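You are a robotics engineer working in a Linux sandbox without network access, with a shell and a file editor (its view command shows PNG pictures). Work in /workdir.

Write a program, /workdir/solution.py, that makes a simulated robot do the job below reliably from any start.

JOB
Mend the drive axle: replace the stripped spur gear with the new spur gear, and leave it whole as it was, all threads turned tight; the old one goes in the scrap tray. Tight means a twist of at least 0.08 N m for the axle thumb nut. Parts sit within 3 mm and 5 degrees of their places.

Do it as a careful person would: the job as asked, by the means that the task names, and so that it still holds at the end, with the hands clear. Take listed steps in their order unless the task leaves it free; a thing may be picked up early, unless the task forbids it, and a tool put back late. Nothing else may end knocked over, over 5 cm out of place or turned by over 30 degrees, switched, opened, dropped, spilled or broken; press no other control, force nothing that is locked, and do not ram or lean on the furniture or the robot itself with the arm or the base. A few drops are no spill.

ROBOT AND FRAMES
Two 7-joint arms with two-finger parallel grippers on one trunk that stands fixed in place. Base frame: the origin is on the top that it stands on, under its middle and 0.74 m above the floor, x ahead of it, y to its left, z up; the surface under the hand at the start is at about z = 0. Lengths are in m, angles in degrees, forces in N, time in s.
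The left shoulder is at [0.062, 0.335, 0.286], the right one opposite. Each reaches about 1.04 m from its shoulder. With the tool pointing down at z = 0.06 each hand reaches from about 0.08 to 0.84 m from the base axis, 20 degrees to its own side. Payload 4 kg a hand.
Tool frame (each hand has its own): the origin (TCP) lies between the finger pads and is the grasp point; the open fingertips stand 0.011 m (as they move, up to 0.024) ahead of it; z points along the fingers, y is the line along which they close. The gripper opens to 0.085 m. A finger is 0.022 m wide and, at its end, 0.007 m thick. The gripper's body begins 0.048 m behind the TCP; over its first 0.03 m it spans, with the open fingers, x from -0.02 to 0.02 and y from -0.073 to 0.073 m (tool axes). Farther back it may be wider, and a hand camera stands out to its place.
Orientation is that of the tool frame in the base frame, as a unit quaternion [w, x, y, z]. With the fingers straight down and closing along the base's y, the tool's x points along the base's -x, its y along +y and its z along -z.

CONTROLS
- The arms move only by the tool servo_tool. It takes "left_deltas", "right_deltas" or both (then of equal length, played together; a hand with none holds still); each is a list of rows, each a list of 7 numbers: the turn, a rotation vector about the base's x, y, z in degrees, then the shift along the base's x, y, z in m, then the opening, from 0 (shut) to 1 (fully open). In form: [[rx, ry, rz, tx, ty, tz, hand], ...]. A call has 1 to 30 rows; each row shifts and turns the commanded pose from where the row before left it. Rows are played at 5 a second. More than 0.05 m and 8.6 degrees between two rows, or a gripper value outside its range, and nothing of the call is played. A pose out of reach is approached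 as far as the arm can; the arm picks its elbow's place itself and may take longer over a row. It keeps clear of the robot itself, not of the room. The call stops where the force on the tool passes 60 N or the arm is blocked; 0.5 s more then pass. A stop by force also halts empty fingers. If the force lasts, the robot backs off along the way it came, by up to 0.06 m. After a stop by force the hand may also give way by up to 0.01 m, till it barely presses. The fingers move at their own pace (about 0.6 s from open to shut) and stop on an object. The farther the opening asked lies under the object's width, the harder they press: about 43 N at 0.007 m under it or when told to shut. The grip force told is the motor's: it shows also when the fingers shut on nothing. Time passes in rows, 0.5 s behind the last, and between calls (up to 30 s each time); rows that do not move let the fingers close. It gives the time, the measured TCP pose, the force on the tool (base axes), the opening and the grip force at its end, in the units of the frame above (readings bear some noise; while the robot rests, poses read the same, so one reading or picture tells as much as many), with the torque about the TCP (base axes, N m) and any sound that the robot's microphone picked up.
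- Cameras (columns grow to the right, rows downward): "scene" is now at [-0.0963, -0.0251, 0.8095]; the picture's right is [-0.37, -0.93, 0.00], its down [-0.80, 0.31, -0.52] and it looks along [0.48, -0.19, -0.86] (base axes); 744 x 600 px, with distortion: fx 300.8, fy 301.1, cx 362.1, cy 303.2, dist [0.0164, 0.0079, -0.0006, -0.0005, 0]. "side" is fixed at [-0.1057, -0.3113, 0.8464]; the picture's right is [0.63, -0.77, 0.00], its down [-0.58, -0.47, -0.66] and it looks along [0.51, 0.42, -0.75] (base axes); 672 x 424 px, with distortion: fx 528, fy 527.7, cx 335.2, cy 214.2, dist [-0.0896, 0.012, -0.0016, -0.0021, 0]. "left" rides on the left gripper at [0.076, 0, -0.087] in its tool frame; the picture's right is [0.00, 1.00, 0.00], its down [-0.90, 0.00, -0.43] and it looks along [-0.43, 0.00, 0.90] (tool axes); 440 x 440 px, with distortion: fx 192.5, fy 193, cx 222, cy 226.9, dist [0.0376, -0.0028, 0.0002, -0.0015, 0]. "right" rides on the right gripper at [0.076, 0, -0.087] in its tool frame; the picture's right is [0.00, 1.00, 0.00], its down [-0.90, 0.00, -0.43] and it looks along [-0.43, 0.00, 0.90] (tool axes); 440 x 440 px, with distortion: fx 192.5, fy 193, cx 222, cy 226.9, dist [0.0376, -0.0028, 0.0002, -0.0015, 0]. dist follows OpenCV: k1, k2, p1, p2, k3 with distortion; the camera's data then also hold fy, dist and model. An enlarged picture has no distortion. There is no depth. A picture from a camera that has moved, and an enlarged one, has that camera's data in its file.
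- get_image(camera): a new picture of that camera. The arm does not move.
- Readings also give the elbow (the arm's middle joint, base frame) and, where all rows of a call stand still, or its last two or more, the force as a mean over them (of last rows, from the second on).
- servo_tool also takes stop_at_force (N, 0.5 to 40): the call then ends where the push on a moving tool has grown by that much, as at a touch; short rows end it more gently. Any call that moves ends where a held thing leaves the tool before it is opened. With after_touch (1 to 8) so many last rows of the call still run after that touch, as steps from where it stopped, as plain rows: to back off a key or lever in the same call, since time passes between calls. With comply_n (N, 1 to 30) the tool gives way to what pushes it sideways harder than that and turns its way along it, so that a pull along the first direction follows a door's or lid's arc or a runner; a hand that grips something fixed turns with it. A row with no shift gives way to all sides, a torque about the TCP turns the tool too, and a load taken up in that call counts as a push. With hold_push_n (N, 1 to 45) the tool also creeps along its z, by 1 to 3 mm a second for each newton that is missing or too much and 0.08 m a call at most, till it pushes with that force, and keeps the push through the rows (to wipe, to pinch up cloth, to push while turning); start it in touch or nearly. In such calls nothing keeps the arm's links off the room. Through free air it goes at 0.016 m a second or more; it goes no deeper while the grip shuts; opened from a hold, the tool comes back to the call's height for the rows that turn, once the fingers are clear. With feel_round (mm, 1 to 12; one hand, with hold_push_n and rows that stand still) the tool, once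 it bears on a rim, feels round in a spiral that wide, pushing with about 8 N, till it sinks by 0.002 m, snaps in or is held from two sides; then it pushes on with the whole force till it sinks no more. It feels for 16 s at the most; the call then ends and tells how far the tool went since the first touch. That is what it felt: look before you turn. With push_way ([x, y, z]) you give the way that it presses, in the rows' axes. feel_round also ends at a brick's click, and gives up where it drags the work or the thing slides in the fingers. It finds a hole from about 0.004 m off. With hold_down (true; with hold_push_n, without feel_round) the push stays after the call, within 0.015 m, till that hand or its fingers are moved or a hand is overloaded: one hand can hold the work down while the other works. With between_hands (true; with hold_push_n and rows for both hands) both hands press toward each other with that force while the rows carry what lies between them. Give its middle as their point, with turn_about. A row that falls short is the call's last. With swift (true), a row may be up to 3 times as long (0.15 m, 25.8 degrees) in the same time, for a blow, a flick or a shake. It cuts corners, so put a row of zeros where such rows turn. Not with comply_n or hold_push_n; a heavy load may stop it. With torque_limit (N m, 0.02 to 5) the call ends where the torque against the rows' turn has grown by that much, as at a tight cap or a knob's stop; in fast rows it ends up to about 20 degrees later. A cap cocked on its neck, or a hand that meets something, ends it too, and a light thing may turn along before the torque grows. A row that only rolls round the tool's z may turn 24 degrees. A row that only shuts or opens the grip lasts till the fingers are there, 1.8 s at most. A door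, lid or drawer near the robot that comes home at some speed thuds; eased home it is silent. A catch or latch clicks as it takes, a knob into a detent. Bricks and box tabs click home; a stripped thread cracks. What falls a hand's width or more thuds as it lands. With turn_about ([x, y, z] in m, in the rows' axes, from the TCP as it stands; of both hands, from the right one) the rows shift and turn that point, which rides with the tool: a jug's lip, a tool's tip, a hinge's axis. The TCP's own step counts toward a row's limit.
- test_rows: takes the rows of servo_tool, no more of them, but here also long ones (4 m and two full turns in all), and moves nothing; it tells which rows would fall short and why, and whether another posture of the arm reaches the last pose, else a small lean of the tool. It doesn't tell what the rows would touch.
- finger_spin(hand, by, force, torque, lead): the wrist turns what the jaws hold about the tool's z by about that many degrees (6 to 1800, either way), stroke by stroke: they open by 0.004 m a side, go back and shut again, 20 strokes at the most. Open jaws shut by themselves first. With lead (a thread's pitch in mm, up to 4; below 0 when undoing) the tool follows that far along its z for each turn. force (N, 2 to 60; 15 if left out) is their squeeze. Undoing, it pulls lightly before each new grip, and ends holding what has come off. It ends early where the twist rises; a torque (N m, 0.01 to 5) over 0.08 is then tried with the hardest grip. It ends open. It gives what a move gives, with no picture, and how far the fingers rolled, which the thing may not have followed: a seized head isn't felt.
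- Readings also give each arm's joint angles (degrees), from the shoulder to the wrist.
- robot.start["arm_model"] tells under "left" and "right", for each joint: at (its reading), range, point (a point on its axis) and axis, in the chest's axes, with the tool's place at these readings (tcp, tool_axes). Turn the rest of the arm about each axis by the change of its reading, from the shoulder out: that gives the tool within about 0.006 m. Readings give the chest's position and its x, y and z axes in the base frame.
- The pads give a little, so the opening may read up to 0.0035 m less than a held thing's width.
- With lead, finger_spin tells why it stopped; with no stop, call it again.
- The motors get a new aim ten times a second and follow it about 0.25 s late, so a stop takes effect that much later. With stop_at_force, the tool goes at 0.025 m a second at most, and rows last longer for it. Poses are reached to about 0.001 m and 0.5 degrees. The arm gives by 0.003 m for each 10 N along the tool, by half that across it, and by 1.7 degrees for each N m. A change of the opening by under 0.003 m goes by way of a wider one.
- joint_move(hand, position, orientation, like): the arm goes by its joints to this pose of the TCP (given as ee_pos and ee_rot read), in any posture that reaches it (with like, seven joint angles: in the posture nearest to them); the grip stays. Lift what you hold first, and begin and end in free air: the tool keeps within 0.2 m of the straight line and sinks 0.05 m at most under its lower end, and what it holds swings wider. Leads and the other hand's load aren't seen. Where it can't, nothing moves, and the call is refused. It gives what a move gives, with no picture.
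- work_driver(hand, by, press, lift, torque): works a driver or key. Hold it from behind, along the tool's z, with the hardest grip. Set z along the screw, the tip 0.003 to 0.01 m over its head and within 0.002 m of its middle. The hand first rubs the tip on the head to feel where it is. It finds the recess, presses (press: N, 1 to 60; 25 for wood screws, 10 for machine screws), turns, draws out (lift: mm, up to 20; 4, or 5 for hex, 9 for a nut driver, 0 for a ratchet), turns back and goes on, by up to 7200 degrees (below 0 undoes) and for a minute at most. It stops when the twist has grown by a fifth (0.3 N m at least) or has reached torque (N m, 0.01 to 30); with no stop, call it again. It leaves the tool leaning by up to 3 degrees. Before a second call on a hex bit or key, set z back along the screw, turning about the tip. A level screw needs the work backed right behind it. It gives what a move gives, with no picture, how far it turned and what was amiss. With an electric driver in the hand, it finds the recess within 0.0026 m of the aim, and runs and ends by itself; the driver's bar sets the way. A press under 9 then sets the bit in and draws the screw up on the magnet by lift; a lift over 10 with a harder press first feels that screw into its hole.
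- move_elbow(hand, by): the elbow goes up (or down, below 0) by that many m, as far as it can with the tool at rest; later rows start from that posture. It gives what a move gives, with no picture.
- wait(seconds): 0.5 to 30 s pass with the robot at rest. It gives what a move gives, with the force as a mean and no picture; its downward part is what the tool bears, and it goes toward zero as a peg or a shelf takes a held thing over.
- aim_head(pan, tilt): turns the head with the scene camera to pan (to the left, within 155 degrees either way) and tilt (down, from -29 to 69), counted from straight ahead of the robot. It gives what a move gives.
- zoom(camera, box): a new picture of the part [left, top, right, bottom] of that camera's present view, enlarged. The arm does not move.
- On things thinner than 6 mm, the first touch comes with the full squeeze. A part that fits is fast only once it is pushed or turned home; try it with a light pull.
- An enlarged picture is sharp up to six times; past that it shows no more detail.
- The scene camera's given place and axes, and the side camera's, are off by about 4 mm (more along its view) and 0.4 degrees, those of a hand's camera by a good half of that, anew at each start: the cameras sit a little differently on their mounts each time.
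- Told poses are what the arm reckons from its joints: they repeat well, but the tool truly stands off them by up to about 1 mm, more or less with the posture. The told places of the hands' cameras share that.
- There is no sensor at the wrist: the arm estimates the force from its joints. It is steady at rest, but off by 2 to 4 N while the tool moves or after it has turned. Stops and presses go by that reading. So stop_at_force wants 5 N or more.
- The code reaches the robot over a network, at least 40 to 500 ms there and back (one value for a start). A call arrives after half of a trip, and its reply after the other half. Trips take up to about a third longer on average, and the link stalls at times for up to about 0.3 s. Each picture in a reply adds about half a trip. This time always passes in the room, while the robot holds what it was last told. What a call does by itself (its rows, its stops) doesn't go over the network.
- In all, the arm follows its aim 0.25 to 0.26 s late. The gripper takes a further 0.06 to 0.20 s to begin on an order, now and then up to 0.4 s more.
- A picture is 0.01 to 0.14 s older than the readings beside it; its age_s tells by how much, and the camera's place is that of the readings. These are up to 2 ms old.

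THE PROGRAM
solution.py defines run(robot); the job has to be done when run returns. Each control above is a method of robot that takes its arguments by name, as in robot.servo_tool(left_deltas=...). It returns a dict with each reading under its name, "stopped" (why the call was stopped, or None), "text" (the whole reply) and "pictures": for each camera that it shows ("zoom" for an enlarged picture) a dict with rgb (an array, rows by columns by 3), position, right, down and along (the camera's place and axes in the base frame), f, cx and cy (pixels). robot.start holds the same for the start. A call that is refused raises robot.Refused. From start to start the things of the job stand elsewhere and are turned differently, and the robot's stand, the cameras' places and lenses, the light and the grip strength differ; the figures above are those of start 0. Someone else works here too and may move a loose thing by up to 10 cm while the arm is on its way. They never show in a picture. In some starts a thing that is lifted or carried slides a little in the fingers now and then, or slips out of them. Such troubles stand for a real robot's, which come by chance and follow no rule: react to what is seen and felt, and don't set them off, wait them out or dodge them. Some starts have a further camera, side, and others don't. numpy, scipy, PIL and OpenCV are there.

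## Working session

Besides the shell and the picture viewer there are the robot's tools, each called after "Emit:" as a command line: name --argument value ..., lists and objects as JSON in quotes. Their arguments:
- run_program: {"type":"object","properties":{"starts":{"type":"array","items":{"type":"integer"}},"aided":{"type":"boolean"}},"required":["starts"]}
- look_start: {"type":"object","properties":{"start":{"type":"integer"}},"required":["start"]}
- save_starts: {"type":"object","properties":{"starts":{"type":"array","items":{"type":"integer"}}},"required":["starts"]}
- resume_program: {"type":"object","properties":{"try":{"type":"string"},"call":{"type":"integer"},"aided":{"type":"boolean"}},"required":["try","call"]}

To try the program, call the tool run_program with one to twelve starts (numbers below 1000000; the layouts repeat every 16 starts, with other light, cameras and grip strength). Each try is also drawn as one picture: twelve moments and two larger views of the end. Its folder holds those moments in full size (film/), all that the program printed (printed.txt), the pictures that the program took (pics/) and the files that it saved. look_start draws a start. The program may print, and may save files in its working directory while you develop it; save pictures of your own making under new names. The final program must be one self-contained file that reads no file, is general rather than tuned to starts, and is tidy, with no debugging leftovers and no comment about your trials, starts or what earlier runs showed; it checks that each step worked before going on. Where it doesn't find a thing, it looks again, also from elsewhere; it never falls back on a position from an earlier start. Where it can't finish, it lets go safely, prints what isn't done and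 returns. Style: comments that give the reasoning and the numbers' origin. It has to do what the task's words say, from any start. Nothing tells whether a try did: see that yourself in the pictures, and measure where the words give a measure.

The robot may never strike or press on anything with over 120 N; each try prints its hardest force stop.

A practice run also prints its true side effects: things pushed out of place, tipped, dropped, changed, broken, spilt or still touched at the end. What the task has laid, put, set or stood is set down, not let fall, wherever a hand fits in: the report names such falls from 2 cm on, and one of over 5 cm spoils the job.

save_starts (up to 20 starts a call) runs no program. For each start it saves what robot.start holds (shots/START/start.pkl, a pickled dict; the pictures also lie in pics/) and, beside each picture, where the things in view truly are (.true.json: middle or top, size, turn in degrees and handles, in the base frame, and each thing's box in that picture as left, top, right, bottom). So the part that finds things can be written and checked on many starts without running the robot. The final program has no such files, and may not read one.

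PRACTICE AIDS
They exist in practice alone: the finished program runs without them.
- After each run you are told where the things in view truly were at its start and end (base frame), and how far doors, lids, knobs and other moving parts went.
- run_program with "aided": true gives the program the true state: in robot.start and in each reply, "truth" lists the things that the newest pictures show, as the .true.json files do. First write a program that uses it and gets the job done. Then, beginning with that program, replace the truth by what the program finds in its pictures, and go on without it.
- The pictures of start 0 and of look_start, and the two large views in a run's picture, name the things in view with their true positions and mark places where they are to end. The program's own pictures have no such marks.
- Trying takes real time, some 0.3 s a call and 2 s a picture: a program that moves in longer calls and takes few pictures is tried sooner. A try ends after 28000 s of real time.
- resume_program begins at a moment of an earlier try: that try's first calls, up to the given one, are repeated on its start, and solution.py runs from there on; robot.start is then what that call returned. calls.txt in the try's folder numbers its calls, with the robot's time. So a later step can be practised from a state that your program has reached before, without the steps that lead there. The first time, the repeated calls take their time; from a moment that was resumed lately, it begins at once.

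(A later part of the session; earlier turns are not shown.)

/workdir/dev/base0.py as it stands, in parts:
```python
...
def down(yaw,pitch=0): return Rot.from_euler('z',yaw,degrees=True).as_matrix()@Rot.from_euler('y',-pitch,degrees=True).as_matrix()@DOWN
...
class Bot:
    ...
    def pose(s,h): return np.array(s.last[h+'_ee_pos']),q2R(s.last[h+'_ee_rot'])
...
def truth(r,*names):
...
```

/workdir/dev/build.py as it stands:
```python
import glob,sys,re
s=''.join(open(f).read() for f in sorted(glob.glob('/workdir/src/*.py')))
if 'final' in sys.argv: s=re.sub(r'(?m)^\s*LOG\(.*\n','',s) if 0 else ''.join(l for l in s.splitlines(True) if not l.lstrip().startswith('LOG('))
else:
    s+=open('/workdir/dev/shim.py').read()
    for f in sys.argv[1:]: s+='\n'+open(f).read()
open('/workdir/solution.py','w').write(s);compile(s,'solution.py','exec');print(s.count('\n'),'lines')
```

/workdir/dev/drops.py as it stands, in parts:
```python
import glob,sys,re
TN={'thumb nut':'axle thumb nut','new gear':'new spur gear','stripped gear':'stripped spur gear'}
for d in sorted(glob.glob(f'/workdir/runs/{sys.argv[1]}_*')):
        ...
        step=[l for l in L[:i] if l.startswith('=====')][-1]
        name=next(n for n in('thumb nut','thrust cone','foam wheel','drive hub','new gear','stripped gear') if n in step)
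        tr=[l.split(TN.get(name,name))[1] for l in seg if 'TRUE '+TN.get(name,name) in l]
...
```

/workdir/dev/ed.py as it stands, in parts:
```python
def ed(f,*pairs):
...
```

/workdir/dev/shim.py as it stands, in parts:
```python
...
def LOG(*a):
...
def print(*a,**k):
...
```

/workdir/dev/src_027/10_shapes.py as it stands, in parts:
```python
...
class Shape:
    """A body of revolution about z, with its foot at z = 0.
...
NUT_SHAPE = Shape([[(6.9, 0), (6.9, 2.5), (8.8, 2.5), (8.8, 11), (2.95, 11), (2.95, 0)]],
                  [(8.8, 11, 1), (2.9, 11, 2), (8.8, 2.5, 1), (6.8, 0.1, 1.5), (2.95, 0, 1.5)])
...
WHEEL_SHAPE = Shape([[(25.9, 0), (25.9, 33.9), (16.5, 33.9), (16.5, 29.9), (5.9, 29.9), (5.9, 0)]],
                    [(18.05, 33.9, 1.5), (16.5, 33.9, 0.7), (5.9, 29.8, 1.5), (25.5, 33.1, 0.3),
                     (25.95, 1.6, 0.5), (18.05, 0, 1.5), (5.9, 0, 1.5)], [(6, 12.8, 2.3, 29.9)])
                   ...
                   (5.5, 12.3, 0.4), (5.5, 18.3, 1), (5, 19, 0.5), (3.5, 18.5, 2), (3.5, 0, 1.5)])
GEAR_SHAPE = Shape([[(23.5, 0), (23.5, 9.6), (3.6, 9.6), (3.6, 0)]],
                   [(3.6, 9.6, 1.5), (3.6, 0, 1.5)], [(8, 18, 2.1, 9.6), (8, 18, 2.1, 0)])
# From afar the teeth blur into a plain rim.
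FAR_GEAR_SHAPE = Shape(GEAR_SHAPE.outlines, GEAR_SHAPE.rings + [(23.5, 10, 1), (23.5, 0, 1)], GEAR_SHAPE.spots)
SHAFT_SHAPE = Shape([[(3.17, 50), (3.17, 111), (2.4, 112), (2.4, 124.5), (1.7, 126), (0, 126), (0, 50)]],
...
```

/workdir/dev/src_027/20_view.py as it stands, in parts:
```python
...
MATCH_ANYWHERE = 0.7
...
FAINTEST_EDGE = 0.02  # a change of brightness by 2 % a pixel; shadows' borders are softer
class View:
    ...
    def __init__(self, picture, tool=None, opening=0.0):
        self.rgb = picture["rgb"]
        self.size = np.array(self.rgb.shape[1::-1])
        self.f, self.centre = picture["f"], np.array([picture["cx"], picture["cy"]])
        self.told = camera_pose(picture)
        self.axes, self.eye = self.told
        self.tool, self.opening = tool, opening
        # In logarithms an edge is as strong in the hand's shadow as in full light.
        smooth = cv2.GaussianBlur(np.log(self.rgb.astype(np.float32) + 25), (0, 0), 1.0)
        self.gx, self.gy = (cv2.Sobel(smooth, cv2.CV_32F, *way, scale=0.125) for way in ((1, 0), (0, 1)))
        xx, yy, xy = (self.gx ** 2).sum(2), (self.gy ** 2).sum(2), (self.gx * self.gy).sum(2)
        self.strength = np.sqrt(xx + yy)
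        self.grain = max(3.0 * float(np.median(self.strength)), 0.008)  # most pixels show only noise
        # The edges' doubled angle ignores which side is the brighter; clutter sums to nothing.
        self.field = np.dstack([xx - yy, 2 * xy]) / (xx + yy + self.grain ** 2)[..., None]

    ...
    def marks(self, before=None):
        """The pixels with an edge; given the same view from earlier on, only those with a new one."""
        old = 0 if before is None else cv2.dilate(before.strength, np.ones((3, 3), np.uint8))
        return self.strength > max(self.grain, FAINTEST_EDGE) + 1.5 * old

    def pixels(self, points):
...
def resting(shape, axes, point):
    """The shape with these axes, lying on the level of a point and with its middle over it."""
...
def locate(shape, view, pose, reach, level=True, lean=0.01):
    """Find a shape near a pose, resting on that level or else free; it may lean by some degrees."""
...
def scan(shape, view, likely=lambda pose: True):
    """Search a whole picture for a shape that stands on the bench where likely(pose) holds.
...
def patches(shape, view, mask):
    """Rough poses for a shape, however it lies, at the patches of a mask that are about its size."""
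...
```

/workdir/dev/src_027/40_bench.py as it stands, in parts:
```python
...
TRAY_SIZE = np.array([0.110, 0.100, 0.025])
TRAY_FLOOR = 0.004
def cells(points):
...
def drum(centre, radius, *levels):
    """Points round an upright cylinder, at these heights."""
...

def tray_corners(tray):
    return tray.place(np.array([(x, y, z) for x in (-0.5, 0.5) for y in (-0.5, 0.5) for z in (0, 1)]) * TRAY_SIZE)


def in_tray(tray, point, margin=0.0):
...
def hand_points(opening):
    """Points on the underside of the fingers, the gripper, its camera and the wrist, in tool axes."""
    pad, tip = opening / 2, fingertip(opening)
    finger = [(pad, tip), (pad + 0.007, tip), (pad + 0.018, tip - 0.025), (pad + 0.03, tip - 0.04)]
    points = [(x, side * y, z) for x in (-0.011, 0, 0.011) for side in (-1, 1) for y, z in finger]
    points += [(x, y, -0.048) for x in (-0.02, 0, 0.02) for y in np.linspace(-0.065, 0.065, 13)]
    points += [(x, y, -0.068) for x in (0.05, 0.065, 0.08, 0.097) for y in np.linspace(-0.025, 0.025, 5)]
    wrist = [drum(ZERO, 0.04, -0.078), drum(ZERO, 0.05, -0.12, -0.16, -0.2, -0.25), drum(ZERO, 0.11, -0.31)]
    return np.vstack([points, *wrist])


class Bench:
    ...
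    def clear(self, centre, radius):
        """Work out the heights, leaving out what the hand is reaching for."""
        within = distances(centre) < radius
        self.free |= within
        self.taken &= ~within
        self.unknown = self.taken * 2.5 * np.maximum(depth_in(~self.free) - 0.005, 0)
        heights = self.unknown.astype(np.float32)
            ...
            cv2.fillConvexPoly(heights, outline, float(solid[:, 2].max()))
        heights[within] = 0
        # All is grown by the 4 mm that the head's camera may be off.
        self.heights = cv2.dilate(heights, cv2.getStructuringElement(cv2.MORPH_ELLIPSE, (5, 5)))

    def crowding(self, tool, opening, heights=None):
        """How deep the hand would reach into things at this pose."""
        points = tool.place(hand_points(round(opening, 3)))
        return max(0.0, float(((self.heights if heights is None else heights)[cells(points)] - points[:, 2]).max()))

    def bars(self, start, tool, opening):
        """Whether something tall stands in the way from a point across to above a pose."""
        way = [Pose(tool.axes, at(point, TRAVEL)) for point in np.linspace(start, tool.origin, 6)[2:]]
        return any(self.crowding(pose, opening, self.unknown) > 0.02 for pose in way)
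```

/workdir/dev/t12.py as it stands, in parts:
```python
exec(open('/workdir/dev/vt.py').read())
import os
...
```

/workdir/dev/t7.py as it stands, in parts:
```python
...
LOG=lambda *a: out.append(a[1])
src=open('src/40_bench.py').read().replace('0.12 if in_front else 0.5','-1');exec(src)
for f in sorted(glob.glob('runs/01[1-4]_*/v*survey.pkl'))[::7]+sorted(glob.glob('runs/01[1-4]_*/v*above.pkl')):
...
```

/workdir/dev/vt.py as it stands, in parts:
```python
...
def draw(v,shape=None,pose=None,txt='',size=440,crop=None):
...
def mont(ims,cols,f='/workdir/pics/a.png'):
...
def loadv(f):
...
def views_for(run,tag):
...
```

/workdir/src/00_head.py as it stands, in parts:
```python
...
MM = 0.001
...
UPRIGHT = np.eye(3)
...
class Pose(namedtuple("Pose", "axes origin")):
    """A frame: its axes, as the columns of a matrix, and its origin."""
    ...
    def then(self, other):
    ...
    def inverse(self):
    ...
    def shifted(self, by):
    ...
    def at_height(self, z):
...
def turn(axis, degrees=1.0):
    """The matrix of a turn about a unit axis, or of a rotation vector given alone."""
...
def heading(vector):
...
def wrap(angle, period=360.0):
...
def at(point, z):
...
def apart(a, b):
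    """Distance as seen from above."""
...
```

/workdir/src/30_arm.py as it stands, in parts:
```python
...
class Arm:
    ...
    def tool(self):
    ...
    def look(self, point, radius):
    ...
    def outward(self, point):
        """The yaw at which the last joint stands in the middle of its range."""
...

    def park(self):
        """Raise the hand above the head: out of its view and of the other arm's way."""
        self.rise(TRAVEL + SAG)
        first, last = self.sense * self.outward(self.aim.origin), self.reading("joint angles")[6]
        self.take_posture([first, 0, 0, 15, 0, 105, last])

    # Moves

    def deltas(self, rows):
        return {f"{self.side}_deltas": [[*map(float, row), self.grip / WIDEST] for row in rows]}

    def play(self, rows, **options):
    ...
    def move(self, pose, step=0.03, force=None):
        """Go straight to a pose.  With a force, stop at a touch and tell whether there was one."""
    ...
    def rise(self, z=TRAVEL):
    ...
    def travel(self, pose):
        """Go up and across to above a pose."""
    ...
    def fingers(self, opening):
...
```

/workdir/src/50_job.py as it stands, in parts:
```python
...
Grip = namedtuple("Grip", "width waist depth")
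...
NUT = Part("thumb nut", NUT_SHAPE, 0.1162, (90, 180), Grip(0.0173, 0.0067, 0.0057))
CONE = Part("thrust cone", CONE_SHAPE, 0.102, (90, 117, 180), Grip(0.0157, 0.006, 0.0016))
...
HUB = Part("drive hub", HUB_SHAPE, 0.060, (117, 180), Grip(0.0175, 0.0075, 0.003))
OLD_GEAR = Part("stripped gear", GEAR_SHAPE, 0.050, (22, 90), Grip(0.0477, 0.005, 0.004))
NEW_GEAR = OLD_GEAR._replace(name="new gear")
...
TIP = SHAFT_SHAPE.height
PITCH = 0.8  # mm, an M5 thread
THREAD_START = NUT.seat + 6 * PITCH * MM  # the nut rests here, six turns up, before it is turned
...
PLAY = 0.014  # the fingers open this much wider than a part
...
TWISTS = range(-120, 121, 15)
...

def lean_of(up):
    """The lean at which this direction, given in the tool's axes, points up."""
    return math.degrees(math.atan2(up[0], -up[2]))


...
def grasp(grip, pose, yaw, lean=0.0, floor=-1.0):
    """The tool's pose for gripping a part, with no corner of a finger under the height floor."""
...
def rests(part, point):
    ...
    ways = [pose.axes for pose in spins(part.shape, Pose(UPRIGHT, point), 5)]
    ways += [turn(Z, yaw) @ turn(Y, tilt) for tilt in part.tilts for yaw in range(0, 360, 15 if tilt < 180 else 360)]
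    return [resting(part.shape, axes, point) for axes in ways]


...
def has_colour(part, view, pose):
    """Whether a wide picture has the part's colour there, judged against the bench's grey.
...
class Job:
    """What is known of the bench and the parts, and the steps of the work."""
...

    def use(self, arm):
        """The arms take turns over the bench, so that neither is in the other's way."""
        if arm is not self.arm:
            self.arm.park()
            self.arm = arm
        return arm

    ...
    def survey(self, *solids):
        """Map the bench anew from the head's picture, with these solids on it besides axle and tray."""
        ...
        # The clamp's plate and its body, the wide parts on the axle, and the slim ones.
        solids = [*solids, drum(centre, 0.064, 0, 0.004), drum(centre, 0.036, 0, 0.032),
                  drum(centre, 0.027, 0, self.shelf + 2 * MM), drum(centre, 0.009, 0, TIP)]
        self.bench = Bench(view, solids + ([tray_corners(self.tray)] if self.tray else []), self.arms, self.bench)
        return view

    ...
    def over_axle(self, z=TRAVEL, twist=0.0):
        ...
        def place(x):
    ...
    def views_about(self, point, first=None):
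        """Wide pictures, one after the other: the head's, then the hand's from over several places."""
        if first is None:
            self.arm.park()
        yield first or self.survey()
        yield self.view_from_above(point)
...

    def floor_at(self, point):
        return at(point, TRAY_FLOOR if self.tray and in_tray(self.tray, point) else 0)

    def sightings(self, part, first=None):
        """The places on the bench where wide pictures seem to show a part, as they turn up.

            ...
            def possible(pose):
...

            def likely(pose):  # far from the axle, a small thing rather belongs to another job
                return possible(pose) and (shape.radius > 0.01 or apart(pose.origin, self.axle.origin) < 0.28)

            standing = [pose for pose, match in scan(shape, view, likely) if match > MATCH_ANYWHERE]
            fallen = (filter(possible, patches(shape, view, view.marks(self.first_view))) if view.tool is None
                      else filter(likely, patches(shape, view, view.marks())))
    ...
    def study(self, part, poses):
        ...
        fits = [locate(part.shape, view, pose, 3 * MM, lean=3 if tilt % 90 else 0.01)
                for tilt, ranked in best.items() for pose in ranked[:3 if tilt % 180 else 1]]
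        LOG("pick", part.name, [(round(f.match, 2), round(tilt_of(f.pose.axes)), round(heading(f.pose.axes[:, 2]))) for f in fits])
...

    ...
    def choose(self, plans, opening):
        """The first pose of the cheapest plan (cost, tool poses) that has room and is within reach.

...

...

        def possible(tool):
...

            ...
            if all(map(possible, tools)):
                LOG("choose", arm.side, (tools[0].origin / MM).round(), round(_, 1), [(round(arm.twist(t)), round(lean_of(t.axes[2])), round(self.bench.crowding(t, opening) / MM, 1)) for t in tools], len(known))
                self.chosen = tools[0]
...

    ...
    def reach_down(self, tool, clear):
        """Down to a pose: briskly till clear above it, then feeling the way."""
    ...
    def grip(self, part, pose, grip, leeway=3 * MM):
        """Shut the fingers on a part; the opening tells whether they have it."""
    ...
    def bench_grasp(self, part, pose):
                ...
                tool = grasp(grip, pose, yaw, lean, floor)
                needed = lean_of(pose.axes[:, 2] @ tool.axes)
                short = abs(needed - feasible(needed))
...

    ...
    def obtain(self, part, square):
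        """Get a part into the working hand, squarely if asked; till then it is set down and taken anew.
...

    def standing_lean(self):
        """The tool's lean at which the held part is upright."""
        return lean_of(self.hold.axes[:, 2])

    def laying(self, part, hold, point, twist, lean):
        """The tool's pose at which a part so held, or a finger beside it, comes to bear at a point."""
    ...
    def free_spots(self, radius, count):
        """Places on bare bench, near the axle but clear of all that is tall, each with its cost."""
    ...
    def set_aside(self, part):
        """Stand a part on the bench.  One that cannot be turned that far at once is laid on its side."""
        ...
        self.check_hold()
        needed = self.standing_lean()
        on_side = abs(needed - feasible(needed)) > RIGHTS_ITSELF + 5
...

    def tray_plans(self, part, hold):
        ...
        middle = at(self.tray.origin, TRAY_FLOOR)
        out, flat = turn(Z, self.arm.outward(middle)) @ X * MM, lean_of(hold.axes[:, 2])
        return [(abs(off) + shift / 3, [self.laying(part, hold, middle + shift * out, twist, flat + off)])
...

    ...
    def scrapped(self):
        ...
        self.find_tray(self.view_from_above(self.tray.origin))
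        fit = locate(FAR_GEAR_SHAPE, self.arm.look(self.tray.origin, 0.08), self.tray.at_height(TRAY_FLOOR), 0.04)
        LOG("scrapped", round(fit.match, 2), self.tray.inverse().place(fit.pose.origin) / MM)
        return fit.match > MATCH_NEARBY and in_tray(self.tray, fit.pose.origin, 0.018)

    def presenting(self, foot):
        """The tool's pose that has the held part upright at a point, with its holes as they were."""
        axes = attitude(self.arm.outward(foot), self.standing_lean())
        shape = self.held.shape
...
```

View /tmp/m.png

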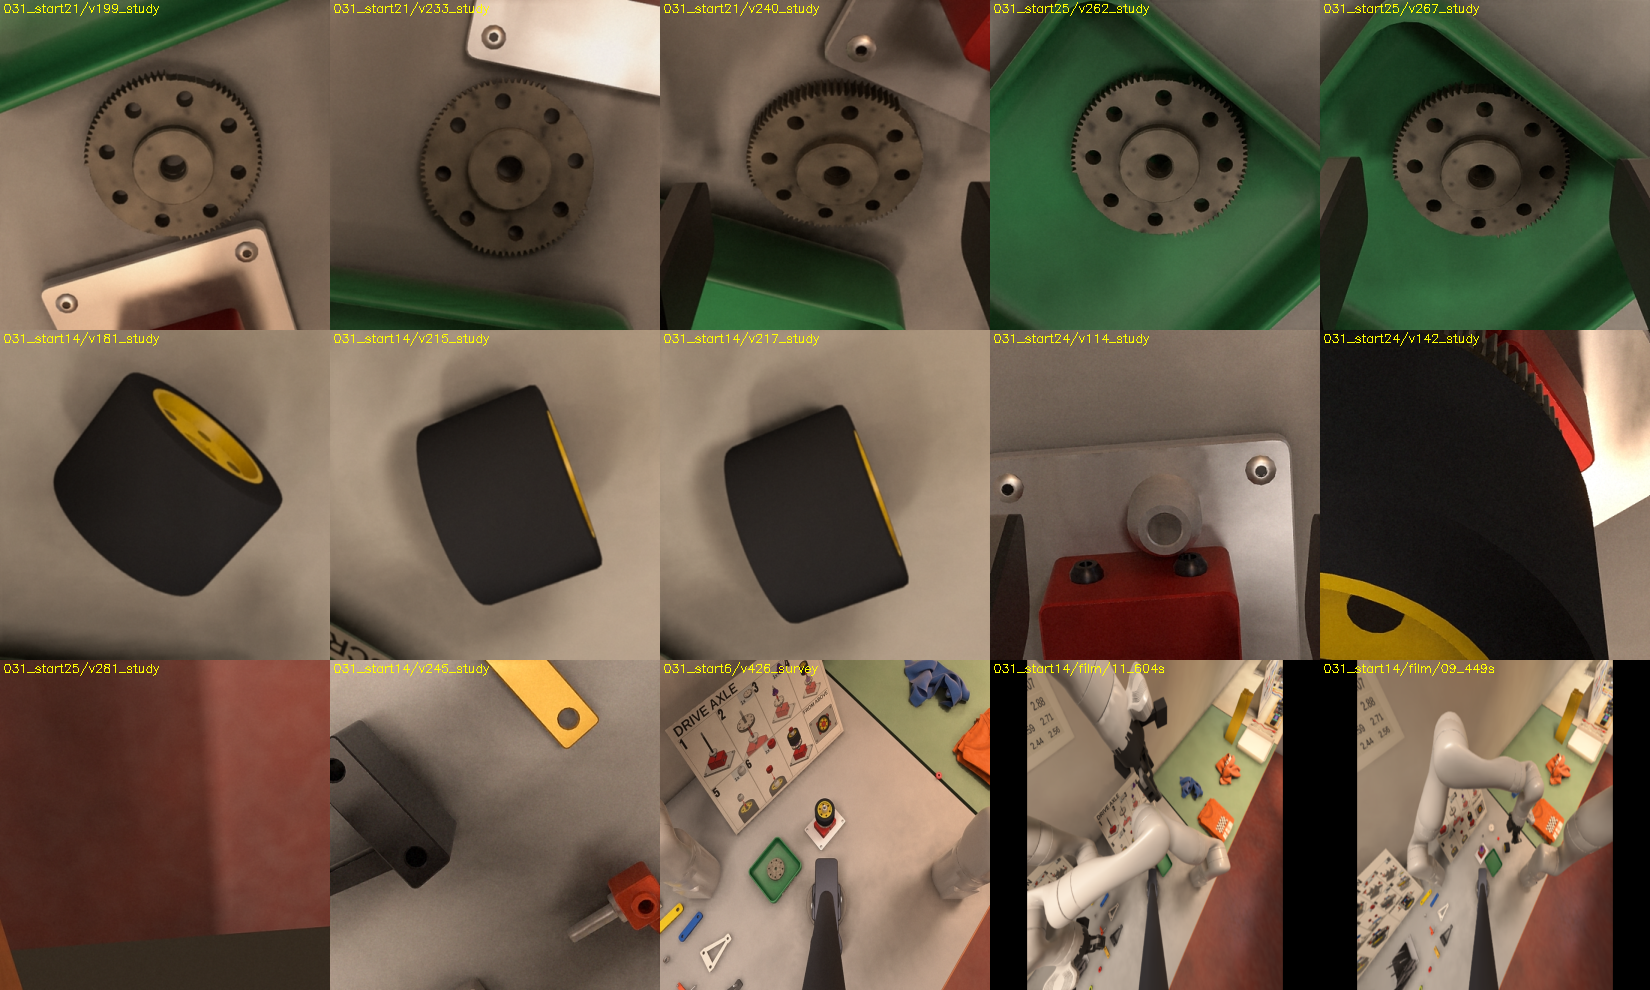

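```bash
cd /workdir && cat > dev/t13.py <<'E'
exec(open('/workdir/dev/vt.py').read())
V=[(loadv('runs/031_start21/v199_'),0),(loadv('runs/031_start21/v233_'),0),(loadv('runs/031_start21/v240_'),0),(loadv('runs/031_start25/v262_'),.004),(loadv('runs/031_start25/v267_'),.004)]
for h in (3,3.5,4,4.5,5):
  row=[]
  for r in (10,10.3,10.6,11):
    S=Shape([[(r,0),(r,h),(23.5,h),(23.5,9.6),(3.6,9.6),(3.6,0)]],[(3.6,9.6,1.5),(3.6,0,1.5),(r,0,1)],[(8,18,2.1,9.6),(8,18,2.1,h)])
    row.append(np.mean([locate(S,v,resting(S,turn(Y,180),at(v.truth['stripped spur gear']['centre'],z+.0004)),3*MM).match for v,z in V]))
  print(h,np.array(row))
ims=[]
for f in ['runs/031_start14/v181_','runs/031_start14/v215_','runs/031_start14/v217_']+views_for('031_start23','pick foam')[2:4]:
    v=loadv(f);c=v.truth['foam wheel']['centre']
    fit=max((locate(WHEEL_SHAPE,v,resting(WHEEL_SHAPE,turn(Z,y)@turn(Y,90),at(c,0)),3*MM) for y in range(0,360,10)),key=lambda f:f.match)
    ims.append(draw(v,WHEEL_SHAPE,fit.pose,f'{fit.match:.2f} {heading(fit.pose.axes[:,2]):.0f}',360))
mont(ims,5,'/tmp/m.png')
a=loadv(sorted(glob.glob('runs/031_start6/v*survey.pkl'))[0]);v=loadv('runs/031_start6/v426_')
c=np.array(v.truth['axle thumb nut']['centre']);px=v.pixels(c).astype(int);m=v.marks(a)
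print(m[px[1]-12:px[1]+12:2,px[0]-12:px[0]+12].astype(int))
print([(p.origin.round(3),has_colour(NUT,v,p)) for p in patches(NUT_SHAPE,v,m)])
E
python dev/t13.py
```

```text
3 [0.76 0.82 0.85 0.83]
3.5 [0.74 0.82 0.86 0.81]
4 [0.71 0.82 0.85 0.79]
4.5 [0.68 0.78 0.81 0.74]
5 [0.66 0.73 0.77 0.71]
[[0 0 0 0 0 0 0 0 0 0 0 0 0 0 0 0 0 0 0 0 0 0 0 0]
 [0 0 0 0 0 0 0 0 0 0 0 0 0 0 0 0 0 0 0 0 0 0 0 0]
 [0 0 0 0 0 0 0 1 1 1 1 1 1 1 1 1 1 0 0 0 0 0 0 0]
 [0 0 0 0 0 0 0 0 0 1 1 1 1 1 1 1 1 1 1 1 0 0 0 0]
 [0 0 0 0 0 0 0 0 0 0 0 1 1 1 1 1 1 1 1 1 1 0 0 0]
 [0 0 0 0 0 0 0 0 0 0 0 0 0 1 1 1 1 1 1 1 1 0 0 0]
 [0 0 0 0 0 0 0 0 0 0 0 0 0 0 0 0 0 1 1 1 1 0 0 0]
 [0 0 0 0 0 0 0 0 0 0 0 0 0 0 0 0 0 0 0 0 1 0 0 0]
 [0 0 0 0 0 0 0 0 0 0 0 0 0 0 0 0 0 0 0 0 0 0 0 0]
 [0 0 0 0 0 0 0 0 0 0 0 0 0 1 0 0 0 0 0 0 0 0 0 0]
 [0 0 0 1 0 0 0 0 0 0 0 0 0 0 0 0 0 0 0 0 0 0 0 0]
 [0 0 0 0 0 1 0 0 0 0 0 0 0 0 0 0 0 0 0 0 0 0 0 0]]
[(array([ 0.31, -0.34,  0.  ]), np.False_)]
```

View /tmp/m.png

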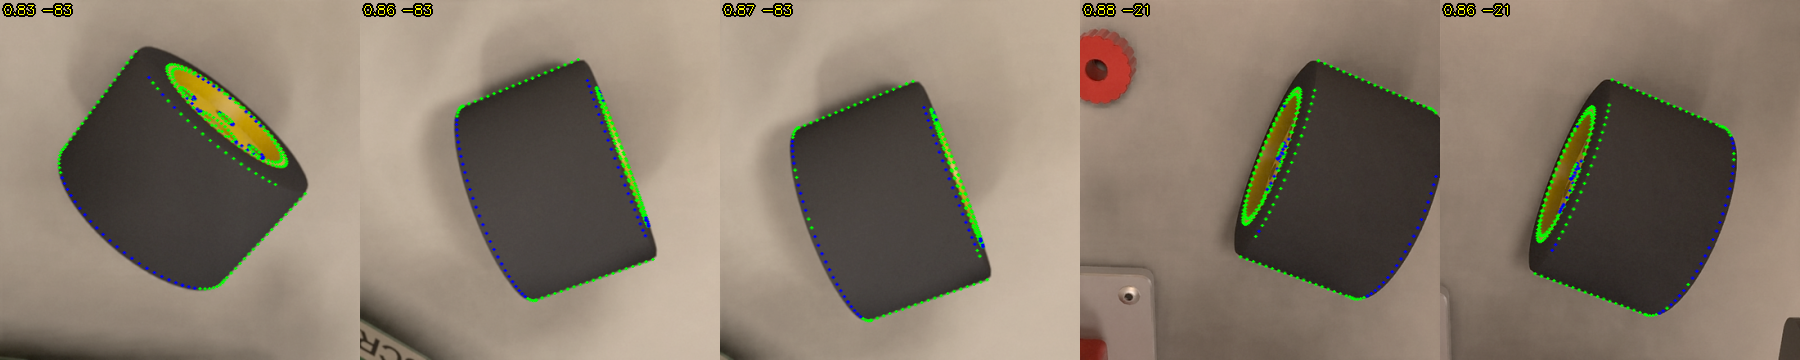

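```bash
cd /workdir && grep -n "tray_corners\|lean_of\|standing_lean\|\.park()" src/*.py | cut -c1-140; python - <<'E'
import sys;sys.path.insert(0,'dev')
from ed import ed
ed('10_shapes.py',
'''GEAR_SHAPE = Shape([[(23.5, 0), (23.5, 9.6), (3.6, 9.6), (3.6, 0)]],
                   [(3.6, 9.6, 1.5), (3.6, 0, 1.5)], [(8, 18, 2.1, 9.6), (8, 18, 2.1, 0)])
''','''GEAR_SHAPE = Shape([[(10.6, 0), (10.6, 3.5), (23.5, 3.5), (23.5, 9.6), (3.6, 9.6), (3.6, 0)]],
                   [(3.6, 9.6, 1.5), (3.6, 0, 1.5), (10.6, 0, 1)], [(8, 18, 2.1, 9.6), (8, 18, 2.1, 3.5)])
''','(23.5, 0, 1)]','(23.5, 3.5, 1)]')
ed('20_view.py',
'''        smooth = cv2.GaussianBlur(''','''        self.shades = cv2.GaussianBlur(''',
'cv2.Sobel(smooth,','cv2.Sobel(self.shades,',
'''        """The pixels with an edge; given the same view from earlier on, only those with a new one."""
        old = 0 if before is None else cv2.dilate(before.strength, np.ones((3, 3), np.uint8))
        return self.strength > max(self.grain, FAINTEST_EDGE) + 1.5 * old
''','''        """The pixels with an edge; given the same view from earlier on, those with something new."""
        faintest = max(self.grain, FAINTEST_EDGE)
        if before is None:
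            return self.strength > faintest
        recoloured = np.abs(self.shades - before.shades).max(axis=2) > 0.6  # more than an arm's shadow does
        return recoloured | (self.strength > faintest + 1.5 * cv2.dilate(before.strength, np.ones((3, 3), np.uint8)))
''')
ed('40_bench.py',
'''def tray_corners(tray):
    return tray.place(np.array([(x, y, z) for x in (-0.5, 0.5) for y in (-0.5, 0.5) for z in (0, 1)]) * TRAY_SIZE)
''','''def tray_faces(tray):
    """The corners of the tray's bottom and of each of its walls."""
    corners = np.array([(x, y, z) for x in (-0.5, 0.5) for y in (-0.5, 0.5) for z in (0, 1)])
    return [tray.place(corners[corners[:, axis] == end] * TRAY_SIZE)
            for axis, end in ((2, 0), (0, -0.5), (0, 0.5), (1, -0.5), (1, 0.5))]
''',
'''    """Points on the underside of the fingers, the gripper, its camera and the wrist, in tool axes."""
''','''    """Points under the fingers, the gripper, its camera and the wrist, and on the line of sight, in tool axes."""
''',
'''    wrist = [drum(''','''    points += [(0.025, 0, -0.013), (0.05, 0, -0.05)]
    wrist = [drum(''',
'''        self.unknown = self.taken''','''        self.solids = [solid for solid in self.solids if any(apart(point, centre) > radius for point in solid)]
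        self.unknown = self.taken''',
'''        heights[within] = 0
''','',
'''        """How deep the hand would reach into things at this pose."""
        points = tool.place(hand_points(round(opening, 3)))
        return max(0.0, float(((self.heights if heights is None else heights)[cells(points)] - points[:, 2]).max()))
''','''        """How deep the hand would reach into things at this pose.

        From 0.025 m on the depth tells no more, so each point that is in that deep adds 1 mm instead.
        """
        points = tool.place(hand_points(round(opening, 3)))
        depths = np.clip((self.heights if heights is None else heights)[cells(points)] - points[:, 2], 0, 0.025)
        return float(depths.max() + MM * ((depths / 0.025) ** 2).sum())
''')
ed('50_job.py',
'(22, 90), Grip(0.0477','(22, 90, 158, 180), Grip(0.0477',
'''def lean_of(up):
    """The lean at which this direction, given in the tool's axes, points up."""
    return math.degrees(math.atan2(up[0], -up[2]))
''','''def standing_lean(part, hold):
    """The tool's lean at which a part so held is upright; scrap may as well lie upside down."""
    up = hold.axes[:, 2]
    return wrap(math.degrees(math.atan2(up[0], -up[2])), 180 if part is OLD_GEAR else 360)
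''',
'''    def standing_lean(self):
        """The tool's lean at which the held part is upright."""
        return lean_of(self.hold.axes[:, 2])

''','',
'needed = lean_of(pose.axes[:, 2] @ tool.axes)','needed = standing_lean(part, tool.inverse().then(pose))',
'needed = self.standing_lean()','needed = standing_lean(part, self.hold)',
'lean_of(hold.axes[:, 2])','standing_lean(part, hold)',
'self.arm.outward(foot), self.standing_lean())','self.arm.outward(foot), standing_lean(self.held, self.hold))',
'round(lean_of(t.axes[2]))','round(standing_lean(NUT, t.inverse()))',
'''    ways += [turn(Z, yaw) @ turn(Y, tilt) for tilt in part.tilts for yaw in range(0, 360, 15 if tilt < 180 else 360)]
''','''    step = int(math.degrees(2.2 * MM / part.shape.radius))  # a fit takes hold from about 1 mm off at the rim
    ways += [turn(Z, yaw) @ turn(Y, tilt) for tilt in part.tilts for yaw in range(0, 360, step if tilt < 180 else 360)]
''',
'ranked[:3 if tilt % 180 else 1]','ranked[:4 if tilt % 180 else 1]',
'''    def use(self, arm):
        """The arms take turns over the bench, so that neither is in the other's way."""
        if arm is not self.arm:
            self.arm.park()
''','''    def park(self):
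        """Raise the arm from over the axle, where it came down and so has a free way."""
        if not self.arm.parked:
            self.arm.travel(self.over_axle())
            self.arm.park()

    def use(self, arm):
        """The arms take turns over the bench, so that neither is in the other's way."""
        if arm is not self.arm:
            self.park()
''',
'''        if first is None:
            self.arm.park()
''','''        if first is None:
            self.park()
''',
'''    def floor_at(self, point):
        return at(point, TRAY_FLOOR if self.tray and in_tray(self.tray, point) else 0)
''','''    def floor_at(self, point):
        if apart(point, self.axle.origin) < 0.045:
            return at(point, PLATE)
        return at(point, TRAY_FLOOR if self.tray and in_tray(self.tray, point) else 0)
''',
'drum(centre, 0.064, 0, 0.004)','drum(centre, 0.064, 0, PLATE)',
'''PITCH = 0.8''','''PLATE = 0.004  # the thickness of the clamp's plate
PITCH = 0.8''',
'([tray_corners(self.tray)] if self.tray else [])','(tray_faces(self.tray) if self.tray else [])',
'''            def likely(pose):  # far from the axle, a small thing rather belongs to another job
                return possible(pose) and (shape.radius > 0.01 or apart(pose.origin, self.axle.origin) < 0.28)

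            standing = [pose for pose, match in scan(shape, view, likely) if match > MATCH_ANYWHERE]
''','''            def likely(pose):  # far from the axle, a patch or a small thing rather belongs to another job
                return possible(pose) and apart(pose.origin, self.axle.origin) < 0.28

            fits = scan(shape, view, possible if shape.radius > 0.01 else likely)
            standing = [pose for pose, match in fits if match > MATCH_ANYWHERE]
''',
'''        fit = locate(FAR_GEAR_SHAPE, self.arm.look(self.tray.origin, 0.08), self.tray.at_height(TRAY_FLOOR), 0.04)
''','''        view, middle = self.arm.look(self.tray.origin, 0.08), at(self.tray.origin, TRAY_FLOOR)
        fit = max((locate(FAR_GEAR_SHAPE, view, resting(GEAR_SHAPE, turn(Y, tilt), middle), 0.04) for tilt in (0, 180)),
                  key=lambda fit: fit.match)
''')
E
cat > dev/t14.py <<'E'
exec(open('/workdir/dev/vt.py').read())
import os
from multiprocessing import Pool
OLD=Shape([[(23.5, 0), (23.5, 9.6), (3.6, 9.6), (3.6, 0)]],[(3.6, 9.6, 1.5), (3.6, 0, 1.5)], [(8, 18, 2.1, 9.6), (8, 18, 2.1, 0)])
FOLD=Shape(OLD.outlines, OLD.rings + [(23.5, 10, 1), (23.5, 0, 1)], OLD.spots)
def one(d):
    r=os.path.basename(d);out=r
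    v=loadv(sorted(glob.glob(d+'/v*survey.pkl'))[0]);c=v.truth['new spur gear']['centre']
    for S in (FOLD,FAR_GEAR_SHAPE):
        f=scan(S,v);out+=' far %.2f/%.2f'%(max([m for p,m in f if apart(p.origin,c)<.02],default=0),max(m for p,m in f if apart(p.origin,c)>.02))
    for tag,name,level in(('pick new','new spur gear',True),('hold new','new spur gear',False),('on_axle stri','stripped spur gear',False)):
        v=loadv(views_for(r,tag)[0]);c=np.array(v.truth[name]['centre'])-.005*Z
        a,b=(locate(S,v,Pose(UPRIGHT,c),8*MM,level) for S in(OLD,GEAR_SHAPE))
        out+=' | %.2f>%.2f d%.2f z%.1f>%.1f'%(a.match,b.match,apart(a.pose.origin,b.pose.origin)/MM,(a.pose.origin[2]-c[2])/MM,(b.pose.origin[2]-c[2])/MM)
    return out
print('\n'.join(map(one,sorted(glob.glob('runs/026_*')))))
E
python dev/t14.py
```

```text
src/40_bench.py:38:def tray_corners(tray):
src/50_job.py:38:def lean_of(up):
src/50_job.py:117:            self.arm.park()
src/50_job.py:137:        self.bench = Bench(view, solids + ([tray_corners(self.tray)] if self.tray else []), self.arms, self.bench)
src/50_job.py:165:            arm.park()
src/50_job.py:245:            self.arm.park()
src/50_job.py:335:                LOG("choose", arm.side, (tools[0].origin / MM).round(), round(_, 1), [(round(arm.twist(t)), round(lean_of(
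src/50_job.py:462:                needed = lean_of(pose.axes[:, 2] @ tool.axes)
src/50_job.py:555:    def standing_lean(self):
src/50_job.py:557:        return lean_of(self.hold.axes[:, 2])
src/50_job.py:594:        needed = self.standing_lean()
src/50_job.py:615:        out, flat = turn(Z, self.arm.outward(middle)) @ X * MM, lean_of(hold.axes[:, 2])
src/50_job.py:649:        axes = attitude(self.arm.outward(foot), self.standing_lean())
026_start11211 far 0.90/0.51 far 0.90/0.54 | 0.87>0.89 d0.00 z-0.0>-0.0 | 0.83>0.84 d0.04 z-0.7>-0.8 | 0.75>0.76 d0.03 z0.2>0.1
026_start1600 far 0.93/0.53 far 0.94/0.56 | 0.90>0.90 d0.00 z-0.0>-0.0 | 0.83>0.83 d0.01 z-0.8>-0.8 | 0.71>0.72 d0.00 z0.6>0.6
026_start261310 far 0.90/0.50 far 0.91/0.52 | 0.89>0.90 d0.00 z-0.0>-0.0 | 0.84>0.84 d0.03 z-0.1>-0.2 | 0.73>0.74 d0.00 z-0.3>-0.3
026_start268001 far 0.92/0.52 far 0.91/0.55 | 0.86>0.87 d0.00 z-0.0>-0.0 | 0.82>0.82 d0.03 z-0.6>-0.5 | 0.74>0.75 d0.02 z-0.2>-0.2
026_start3202 far 0.91/0.55 far 0.92/0.54 | 0.86>0.86 d0.00 z-0.0>-0.0 | 0.81>0.82 d0.11 z-1.6>-1.7 | 0.72>0.72 d0.02 z0.1>0.0
026_start4803 far 0.92/0.60 far 0.90/0.52 | 0.87>0.88 d0.00 z-0.0>-0.0 | 0.81>0.82 d0.03 z-0.3>-0.4 | 0.69>0.70 d0.01 z-0.3>-0.4
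026_start488412 far 0.91/0.52 far 0.90/0.53 | 0.87>0.88 d0.00 z0.0>0.0 | 0.80>0.81 d0.03 z-0.5>-0.5 | 0.73>0.74 d0.01 z0.0>0.0
026_start6404 far 0.45/0.58 far 0.58/0.54 | 0.88>0.90 d0.00 z-0.0>-0.0 | 0.83>0.84 d0.01 z-0.7>-0.8 | 0.69>0.70 d0.03 z-0.3>-0.4
026_start680671 far 0.91/0.54 far 0.91/0.54 | 0.86>0.86 d0.00 z-0.0>-0.0 | 0.79>0.79 d0.01 z-0.7>-0.7 | 0.72>0.72 d0.01 z-0.2>-0.3
026_start8006 far 0.87/0.52 far 0.90/0.54 | 0.88>0.89 d0.00 z-0.0>-0.0 | 0.83>0.83 d0.01 z-0.4>-0.4 | 0.72>0.73 d0.01 z-0.9>-0.9
026_start813821 far 0.92/0.53 far 0.93/0.54 | 0.87>0.87 d0.00 z-0.0>-0.0 | 0.85>0.86 d0.03 z-0.8>-0.9 | 0.68>0.69 d0.01 z-0.6>-0.6
026_start9609 far 0.89/0.60 far 0.93/0.56 | 0.86>0.87 d0.00 z-0.0>-0.0 | 0.78>0.78 d0.04 z-0.2>-0.3 | 0.76>0.76 d0.02 z-0.0>-0.1
```

```bash
cd /workdir && cat > dev/probe_stage.py <<'E'
import random
_steps3=Job.steps
def _get(j,part,lean,arm=None):
    a=j.use(arm or j.worker)
    if j.held is None:
        pose=j.loose[part];j.survey(pose.place(part.shape.hull));j.bench.clear(pose.origin,0.04)
        c=j.robot.truth[{NUT:'axle thumb nut',NEW_GEAR:'new spur gear'}.get(part,part.name)][0];pose=Pose(UPRIGHT,at(c,0))
        tool=j.choose([(0,[grasp(part.grip,pose,a.outward(pose.origin)+t,lean,part.grip.waist-part.grip.depth)]) for t in TWISTS],part.grip.width+PLAY)
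        a.fingers(part.grip.width+PLAY);a.travel(tool);j.reach_down(tool,part.shape.height+4*MM);j.grip(part,pose,part.grip);a.rise()
    return a
def _let(j,part,tool):
    a=j.arm;a.travel(tool);a.move(tool,5*MM,12);a.fingers(a.opening+0.008);j.held=None;a.rise();j.lost_at=j.axle;LOG('DROPPED',part.name,((tool.origin-j.axle.origin)/MM).round())
def _flip(j,part):
    _get(j,part,-40)
    _let(j,part,j.choose([(c,[j.laying(part,j.hold,spot,t,66).shifted(0.012*Z)]) for c,spot in j.free_spots(0.04,8) for t in TWISTS],0.06))
def _plate(j,part):
    lean=-24;a=_get(j,part,lean);j.survey();k=45*(abs(j.axle.origin[0]-0.175)<0.02)
    P=[(random.random()*20,at(j.axle.origin+turn(Z,b+k)@X*0.036,PLATE+MM)) for b in (0,90,180,270)]
    _let(j,part,j.choose([(c,[j.laying(part,j.hold,p,t,lean)]) for c,p in P for t in TWISTS],0.024))
def _gap(j,part):
    a=_get(j,part,-40,j.arms[1]);k=45*(abs(j.axle.origin[0]-0.175)<0.02)
    p=j.axle.origin+turn(Z,k)@np.array([random.uniform(0.05,0.24),-0.335,0])
    _let(j,part,j.laying(part,j.hold,p,wrap(k-a.outward(p)),45))
def _right(j,part): j.obtain(part,True);j.set_aside(part)
def _steps4(j):
    out=_steps3(j)[:4]
    for f,p in ((_gap,CONE),(_gap,NUT),(_flip,NEW_GEAR),(_plate,CONE),(_plate,NUT)):
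        out+=[('stage '+p.name,f,j,p),('right '+p.name,_right,j,p)]
    return out
Job.steps=_steps4
E
python dev/build.py dev/probe_stage.py
```

```text
1742 lines
```

Emit:
run_program --starts '[3,24,6,0]' --aided true

```text
start 3: the program ran to its end; ended at 1414 s after 812 calls; force stops 0; side effects: none; picture: runs/032_start3/film.png
truly, at the start (base frame, m): new spur gear middle [0.35, -0.268, 0.005], turned 35.0 degrees; foam wheel middle [0.327, -0.07, 0.089], turned -90.0 degrees; thrust cone middle [0.327, -0.07, 0.109], turned -90.0 degrees; axle thumb nut middle [0.327, -0.07, 0.122], turned -90.0 degrees; stripped spur gear middle [0.327, -0.07, 0.055], turned -90.0 degrees; scrap top [0.347, 0.095, 0.004], turned -87.0 degrees; drive axle leaflet middle [0.561, 0.039, 0.133], turned -85.0 degrees; scrap tray middle [0.347, 0.095, 0.013], turned -87.0 degrees; upper wishbone middle [0.33, 0.296, 0.004], turned -94.0 degrees; cross brace middle [0.412, 0.32, 0.004], turned -85.0 degrees
truly, at the end (base frame, m): new spur gear middle [0.199, -0.046, 0.005], turned 80.0 degrees; foam wheel middle [0.327, -0.07, 0.089], turned -95.0 degrees; thrust cone middle [0.353, -0.186, 0.007], turned -143.0 degrees; axle thumb nut middle [0.285, -0.184, 0.006], turned -167.0 degrees; stripped spur gear middle [0.327, -0.07, 0.055], turned -94.0 degrees; scrap top [0.347, 0.095, 0.004], turned -87.0 degrees; scrap tray middle [0.347, 0.095, 0.013], turned -87.0 degrees; drive axle leaflet middle [0.562, 0.04, 0.133], turned -85.0 degrees
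Trying again: the arm did not get there (out of reach).
Trying again: the arm did not get there (out of reach).
Trying again: the arm did not get there (out of reach).
Trying again: the arm did not get there (out of reach).
Trying again: the arm did not get there (out of reach).
The axle is mended and the stripped gear lies in the scrap tray.

start 24: the program ran to its end; ended at 432 s after 141 calls; force stops 0; side effects: none; picture: runs/032_start24/film.png
truly, at the start (base frame, m): new spur gear middle [0.384, -0.107, 0.005], turned 16.0 degrees; foam wheel middle [0.277, -0.07, 0.089], turned -90.0 degrees; thrust cone middle [0.277, -0.07, 0.109], turned -90.0 degrees; axle thumb nut middle [0.277, -0.07, 0.122], turned -90.0 degrees; stripped spur gear middle [0.277, -0.07, 0.055], turned -90.0 degrees; scrap top [0.297, 0.095, 0.004], turned -87.0 degrees; drive axle leaflet middle [0.532, -0.098, 0.133], turned -91.0 degrees; scrap tray middle [0.297, 0.095, 0.013], turned -87.0 degrees; upper wishbone middle [0.28, 0.296, 0.004], turned -94.0 degrees; cross brace middle [0.362, 0.32, 0.004], turned -85.0 degrees; bumper plate middle [0.414, 0.355, 0.004], turned -93.0 degrees; lower wishbone middle [0.193, 0.326, 0.023], turned -87.0 degrees; kingpin spring middle [0.352, 0.395, 0.006], turned -90.0 degrees
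truly, at the end (base frame, m): new spur gear middle [0.384, -0.107, 0.005], turned 16.0 degrees; foam wheel middle [0.277, -0.07, 0.089], turned -90.0 degrees; thrust cone middle [0.152, 0.022, 0.007], turned 2.0 degrees; axle thumb nut middle [0.161, -0.047, 0.006], turned -136.0 degrees; stripped spur gear middle [0.277, -0.07, 0.055], turned -90.0 degrees; scrap top [0.297, 0.095, 0.004], turned -87.0 degrees; scrap tray middle [0.297, 0.095, 0.013], turned -87.0 degrees; upper wishbone middle [0.28, 0.296, 0.004], turned -94.0 degrees; lower wishbone middle [0.193, 0.326, 0.023], turned -87.0 degrees; drive axle leaflet middle [0.532, -0.098, 0.133], turned -91.0 degrees
Trying again: the arm did not get there (out of reach).
Trying again: the arm did not get there (out of reach).
Trying again: the arm did not get there (out of reach).
Trying again: the arm did not get there (out of reach).
Trying again: the arm did not get there (out of reach).
Stopped: the arm did not get there (out of reach). Not done: stage thrust cone; right thrust cone; stage thumb nut; right thumb nut; stage new gear; right new gear; stage thrust cone; right thrust cone; stage thumb nut; right thumb nut.

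start 6: the program ran to its end; ended at 462 s after 170 calls; force stops 0; side effects: none; picture: runs/032_start6/film.png
truly, at the start (base frame, m): new spur gear middle [0.228, -0.254, 0.005], turned 69.0 degrees; foam wheel middle [0.175, 0.005, 0.089], turned -45.0 degrees; thrust cone middle [0.175, 0.005, 0.109], turned -45.0 degrees; axle thumb nut middle [0.175, 0.005, 0.122], turned -45.0 degrees; stripped spur gear middle [0.175, 0.005, 0.055], turned -45.0 degrees; scrap top [0.072, 0.136, 0.004], turned -42.0 degrees; drive axle leaflet middle [0.364, 0.165, 0.133], turned -47.0 degrees; blue pit towel middle [0.585, -0.386, 0.021], its own corners [[0.533, -0.385, 0.001], [0.574, -0.498, 0.002], [0.695, -0.284, 0.001], [0.517, -0.302, 0.001]], 26% lying open; folded club t-shirt middle [0.362, -0.547, 0.031], turned -44.0 degrees; folded club t-shirt middle [0.361, -0.542, 0.01], turned -46.0 degrees
truly, at the end (base frame, m): new spur gear middle [0.228, -0.254, 0.005], turned 69.0 degrees; foam wheel middle [0.175, 0.005, 0.089], turned -45.0 degrees; thrust cone middle [0.514, -0.13, 0.006], turned -36.0 degrees; axle thumb nut middle [0.151, -0.114, 0.006], turned -169.0 degrees; stripped spur gear middle [0.175, 0.005, 0.055], turned -45.0 degrees; scrap top [0.072, 0.136, 0.004], turned -42.0 degrees; scrap tray middle [0.072, 0.136, 0.013], turned -42.0 degrees; drive axle leaflet middle [0.364, 0.165, 0.133], turned -47.0 degrees; upper wishbone middle [-0.082, 0.266, 0.004], turned -49.0 degrees
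Trying again: something is in the hand's way.
Trying again: the fingers missed the thrust cone.
Trying again: the arm did not get there (out of reach).
Trying again: the arm did not get there (out of reach).
Trying again: the arm did not get there (out of reach).
Trying again: the arm did not get there (out of reach).
Trying again: the arm did not get there (out of reach).
Stopped: the arm did not get there (out of reach). Not done: right thrust cone; stage thumb nut; right thumb nut; stage new gear; right new gear; stage thrust cone; right thrust cone; stage thumb nut; right thumb nut.

start 0: the program ran to its end; ended at 1617 s after 863 calls; force stops 0; side effects: none; picture: runs/032_start0/film.png
truly, at the start (base frame, m): new spur gear middle [0.26, 0.032, 0.005], turned 86.0 degrees; foam wheel middle [0.377, -0.07, 0.089], turned -90.0 degrees; thrust cone middle [0.377, -0.07, 0.109], turned -90.0 degrees; axle thumb nut middle [0.377, -0.07, 0.122], turned -90.0 degrees; stripped spur gear middle [0.377, -0.07, 0.055], turned -90.0 degrees; scrap top [0.397, 0.095, 0.004], turned -87.0 degrees; drive axle leaflet middle [0.609, -0.025, 0.133], turned -98.0 degrees; scrap tray middle [0.397, 0.095, 0.013], turned -87.0 degrees; upper wishbone middle [0.38, 0.296, 0.004], turned -94.0 degrees; lower wishbone middle [0.293, 0.326, 0.023], turned -87.0 degrees; cross brace middle [0.462, 0.32, 0.004], turned -85.0 degrees
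truly, at the end (base frame, m): new spur gear middle [0.26, 0.032, 0.005], turned 86.0 degrees; foam wheel middle [0.377, -0.07, 0.089], turned -90.0 degrees; thrust cone middle [0.579, -0.404, 0.006], turned -90.0 degrees; axle thumb nut middle [0.26, -0.094, 0.006], turned -126.0 degrees; stripped spur gear middle [0.377, -0.07, 0.055], turned -90.0 degrees; scrap top [0.397, 0.095, 0.004], turned -87.0 degrees; scrap tray middle [0.397, 0.095, 0.013], turned -87.0 degrees; drive axle leaflet middle [0.609, -0.025, 0.133], turned -98.0 degrees
Trying again: the arm did not get there (out of reach).
Trying again: the arm did not get there (out of reach).
Trying again: the arm did not get there (out of reach).
Trying again: the arm did not get there (out of reach).
Trying again: the thrust cone is not to be found within reach.
Trying again: the thrust cone is not to be found within reach.
Trying again: the thrust cone is not to be found within reach.
Trying again: the thrust cone is not to be found within reach.
Trying again: the thrust cone is not to be found within reach.
Stopped: the thrust cone is not to be found within reach. Not done: right thrust cone; stage thumb nut; right thumb nut; stage new gear; right new gear; stage thrust cone; right thrust cone; stage thumb nut; right thumb nut.
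```

```bash
cd /workdir && python dev/drops.py 032
```

```text
032_start0 FAILTraceback (most recent call last):
  File "/workdir/dev/drops.py", line 12, in <module>
    print('  ',f'#{num[0]}+{num[-1]-num[0]}',re.sub(' +',' ',L[i][8:50]),'->',tr[:1],'sighted',sum(l.startswith('sighted') for l in seg),'right' if any(l.startswith('choose right') for l in seg) else '',
                   ~~~^^^
IndexError: list index out of range
```

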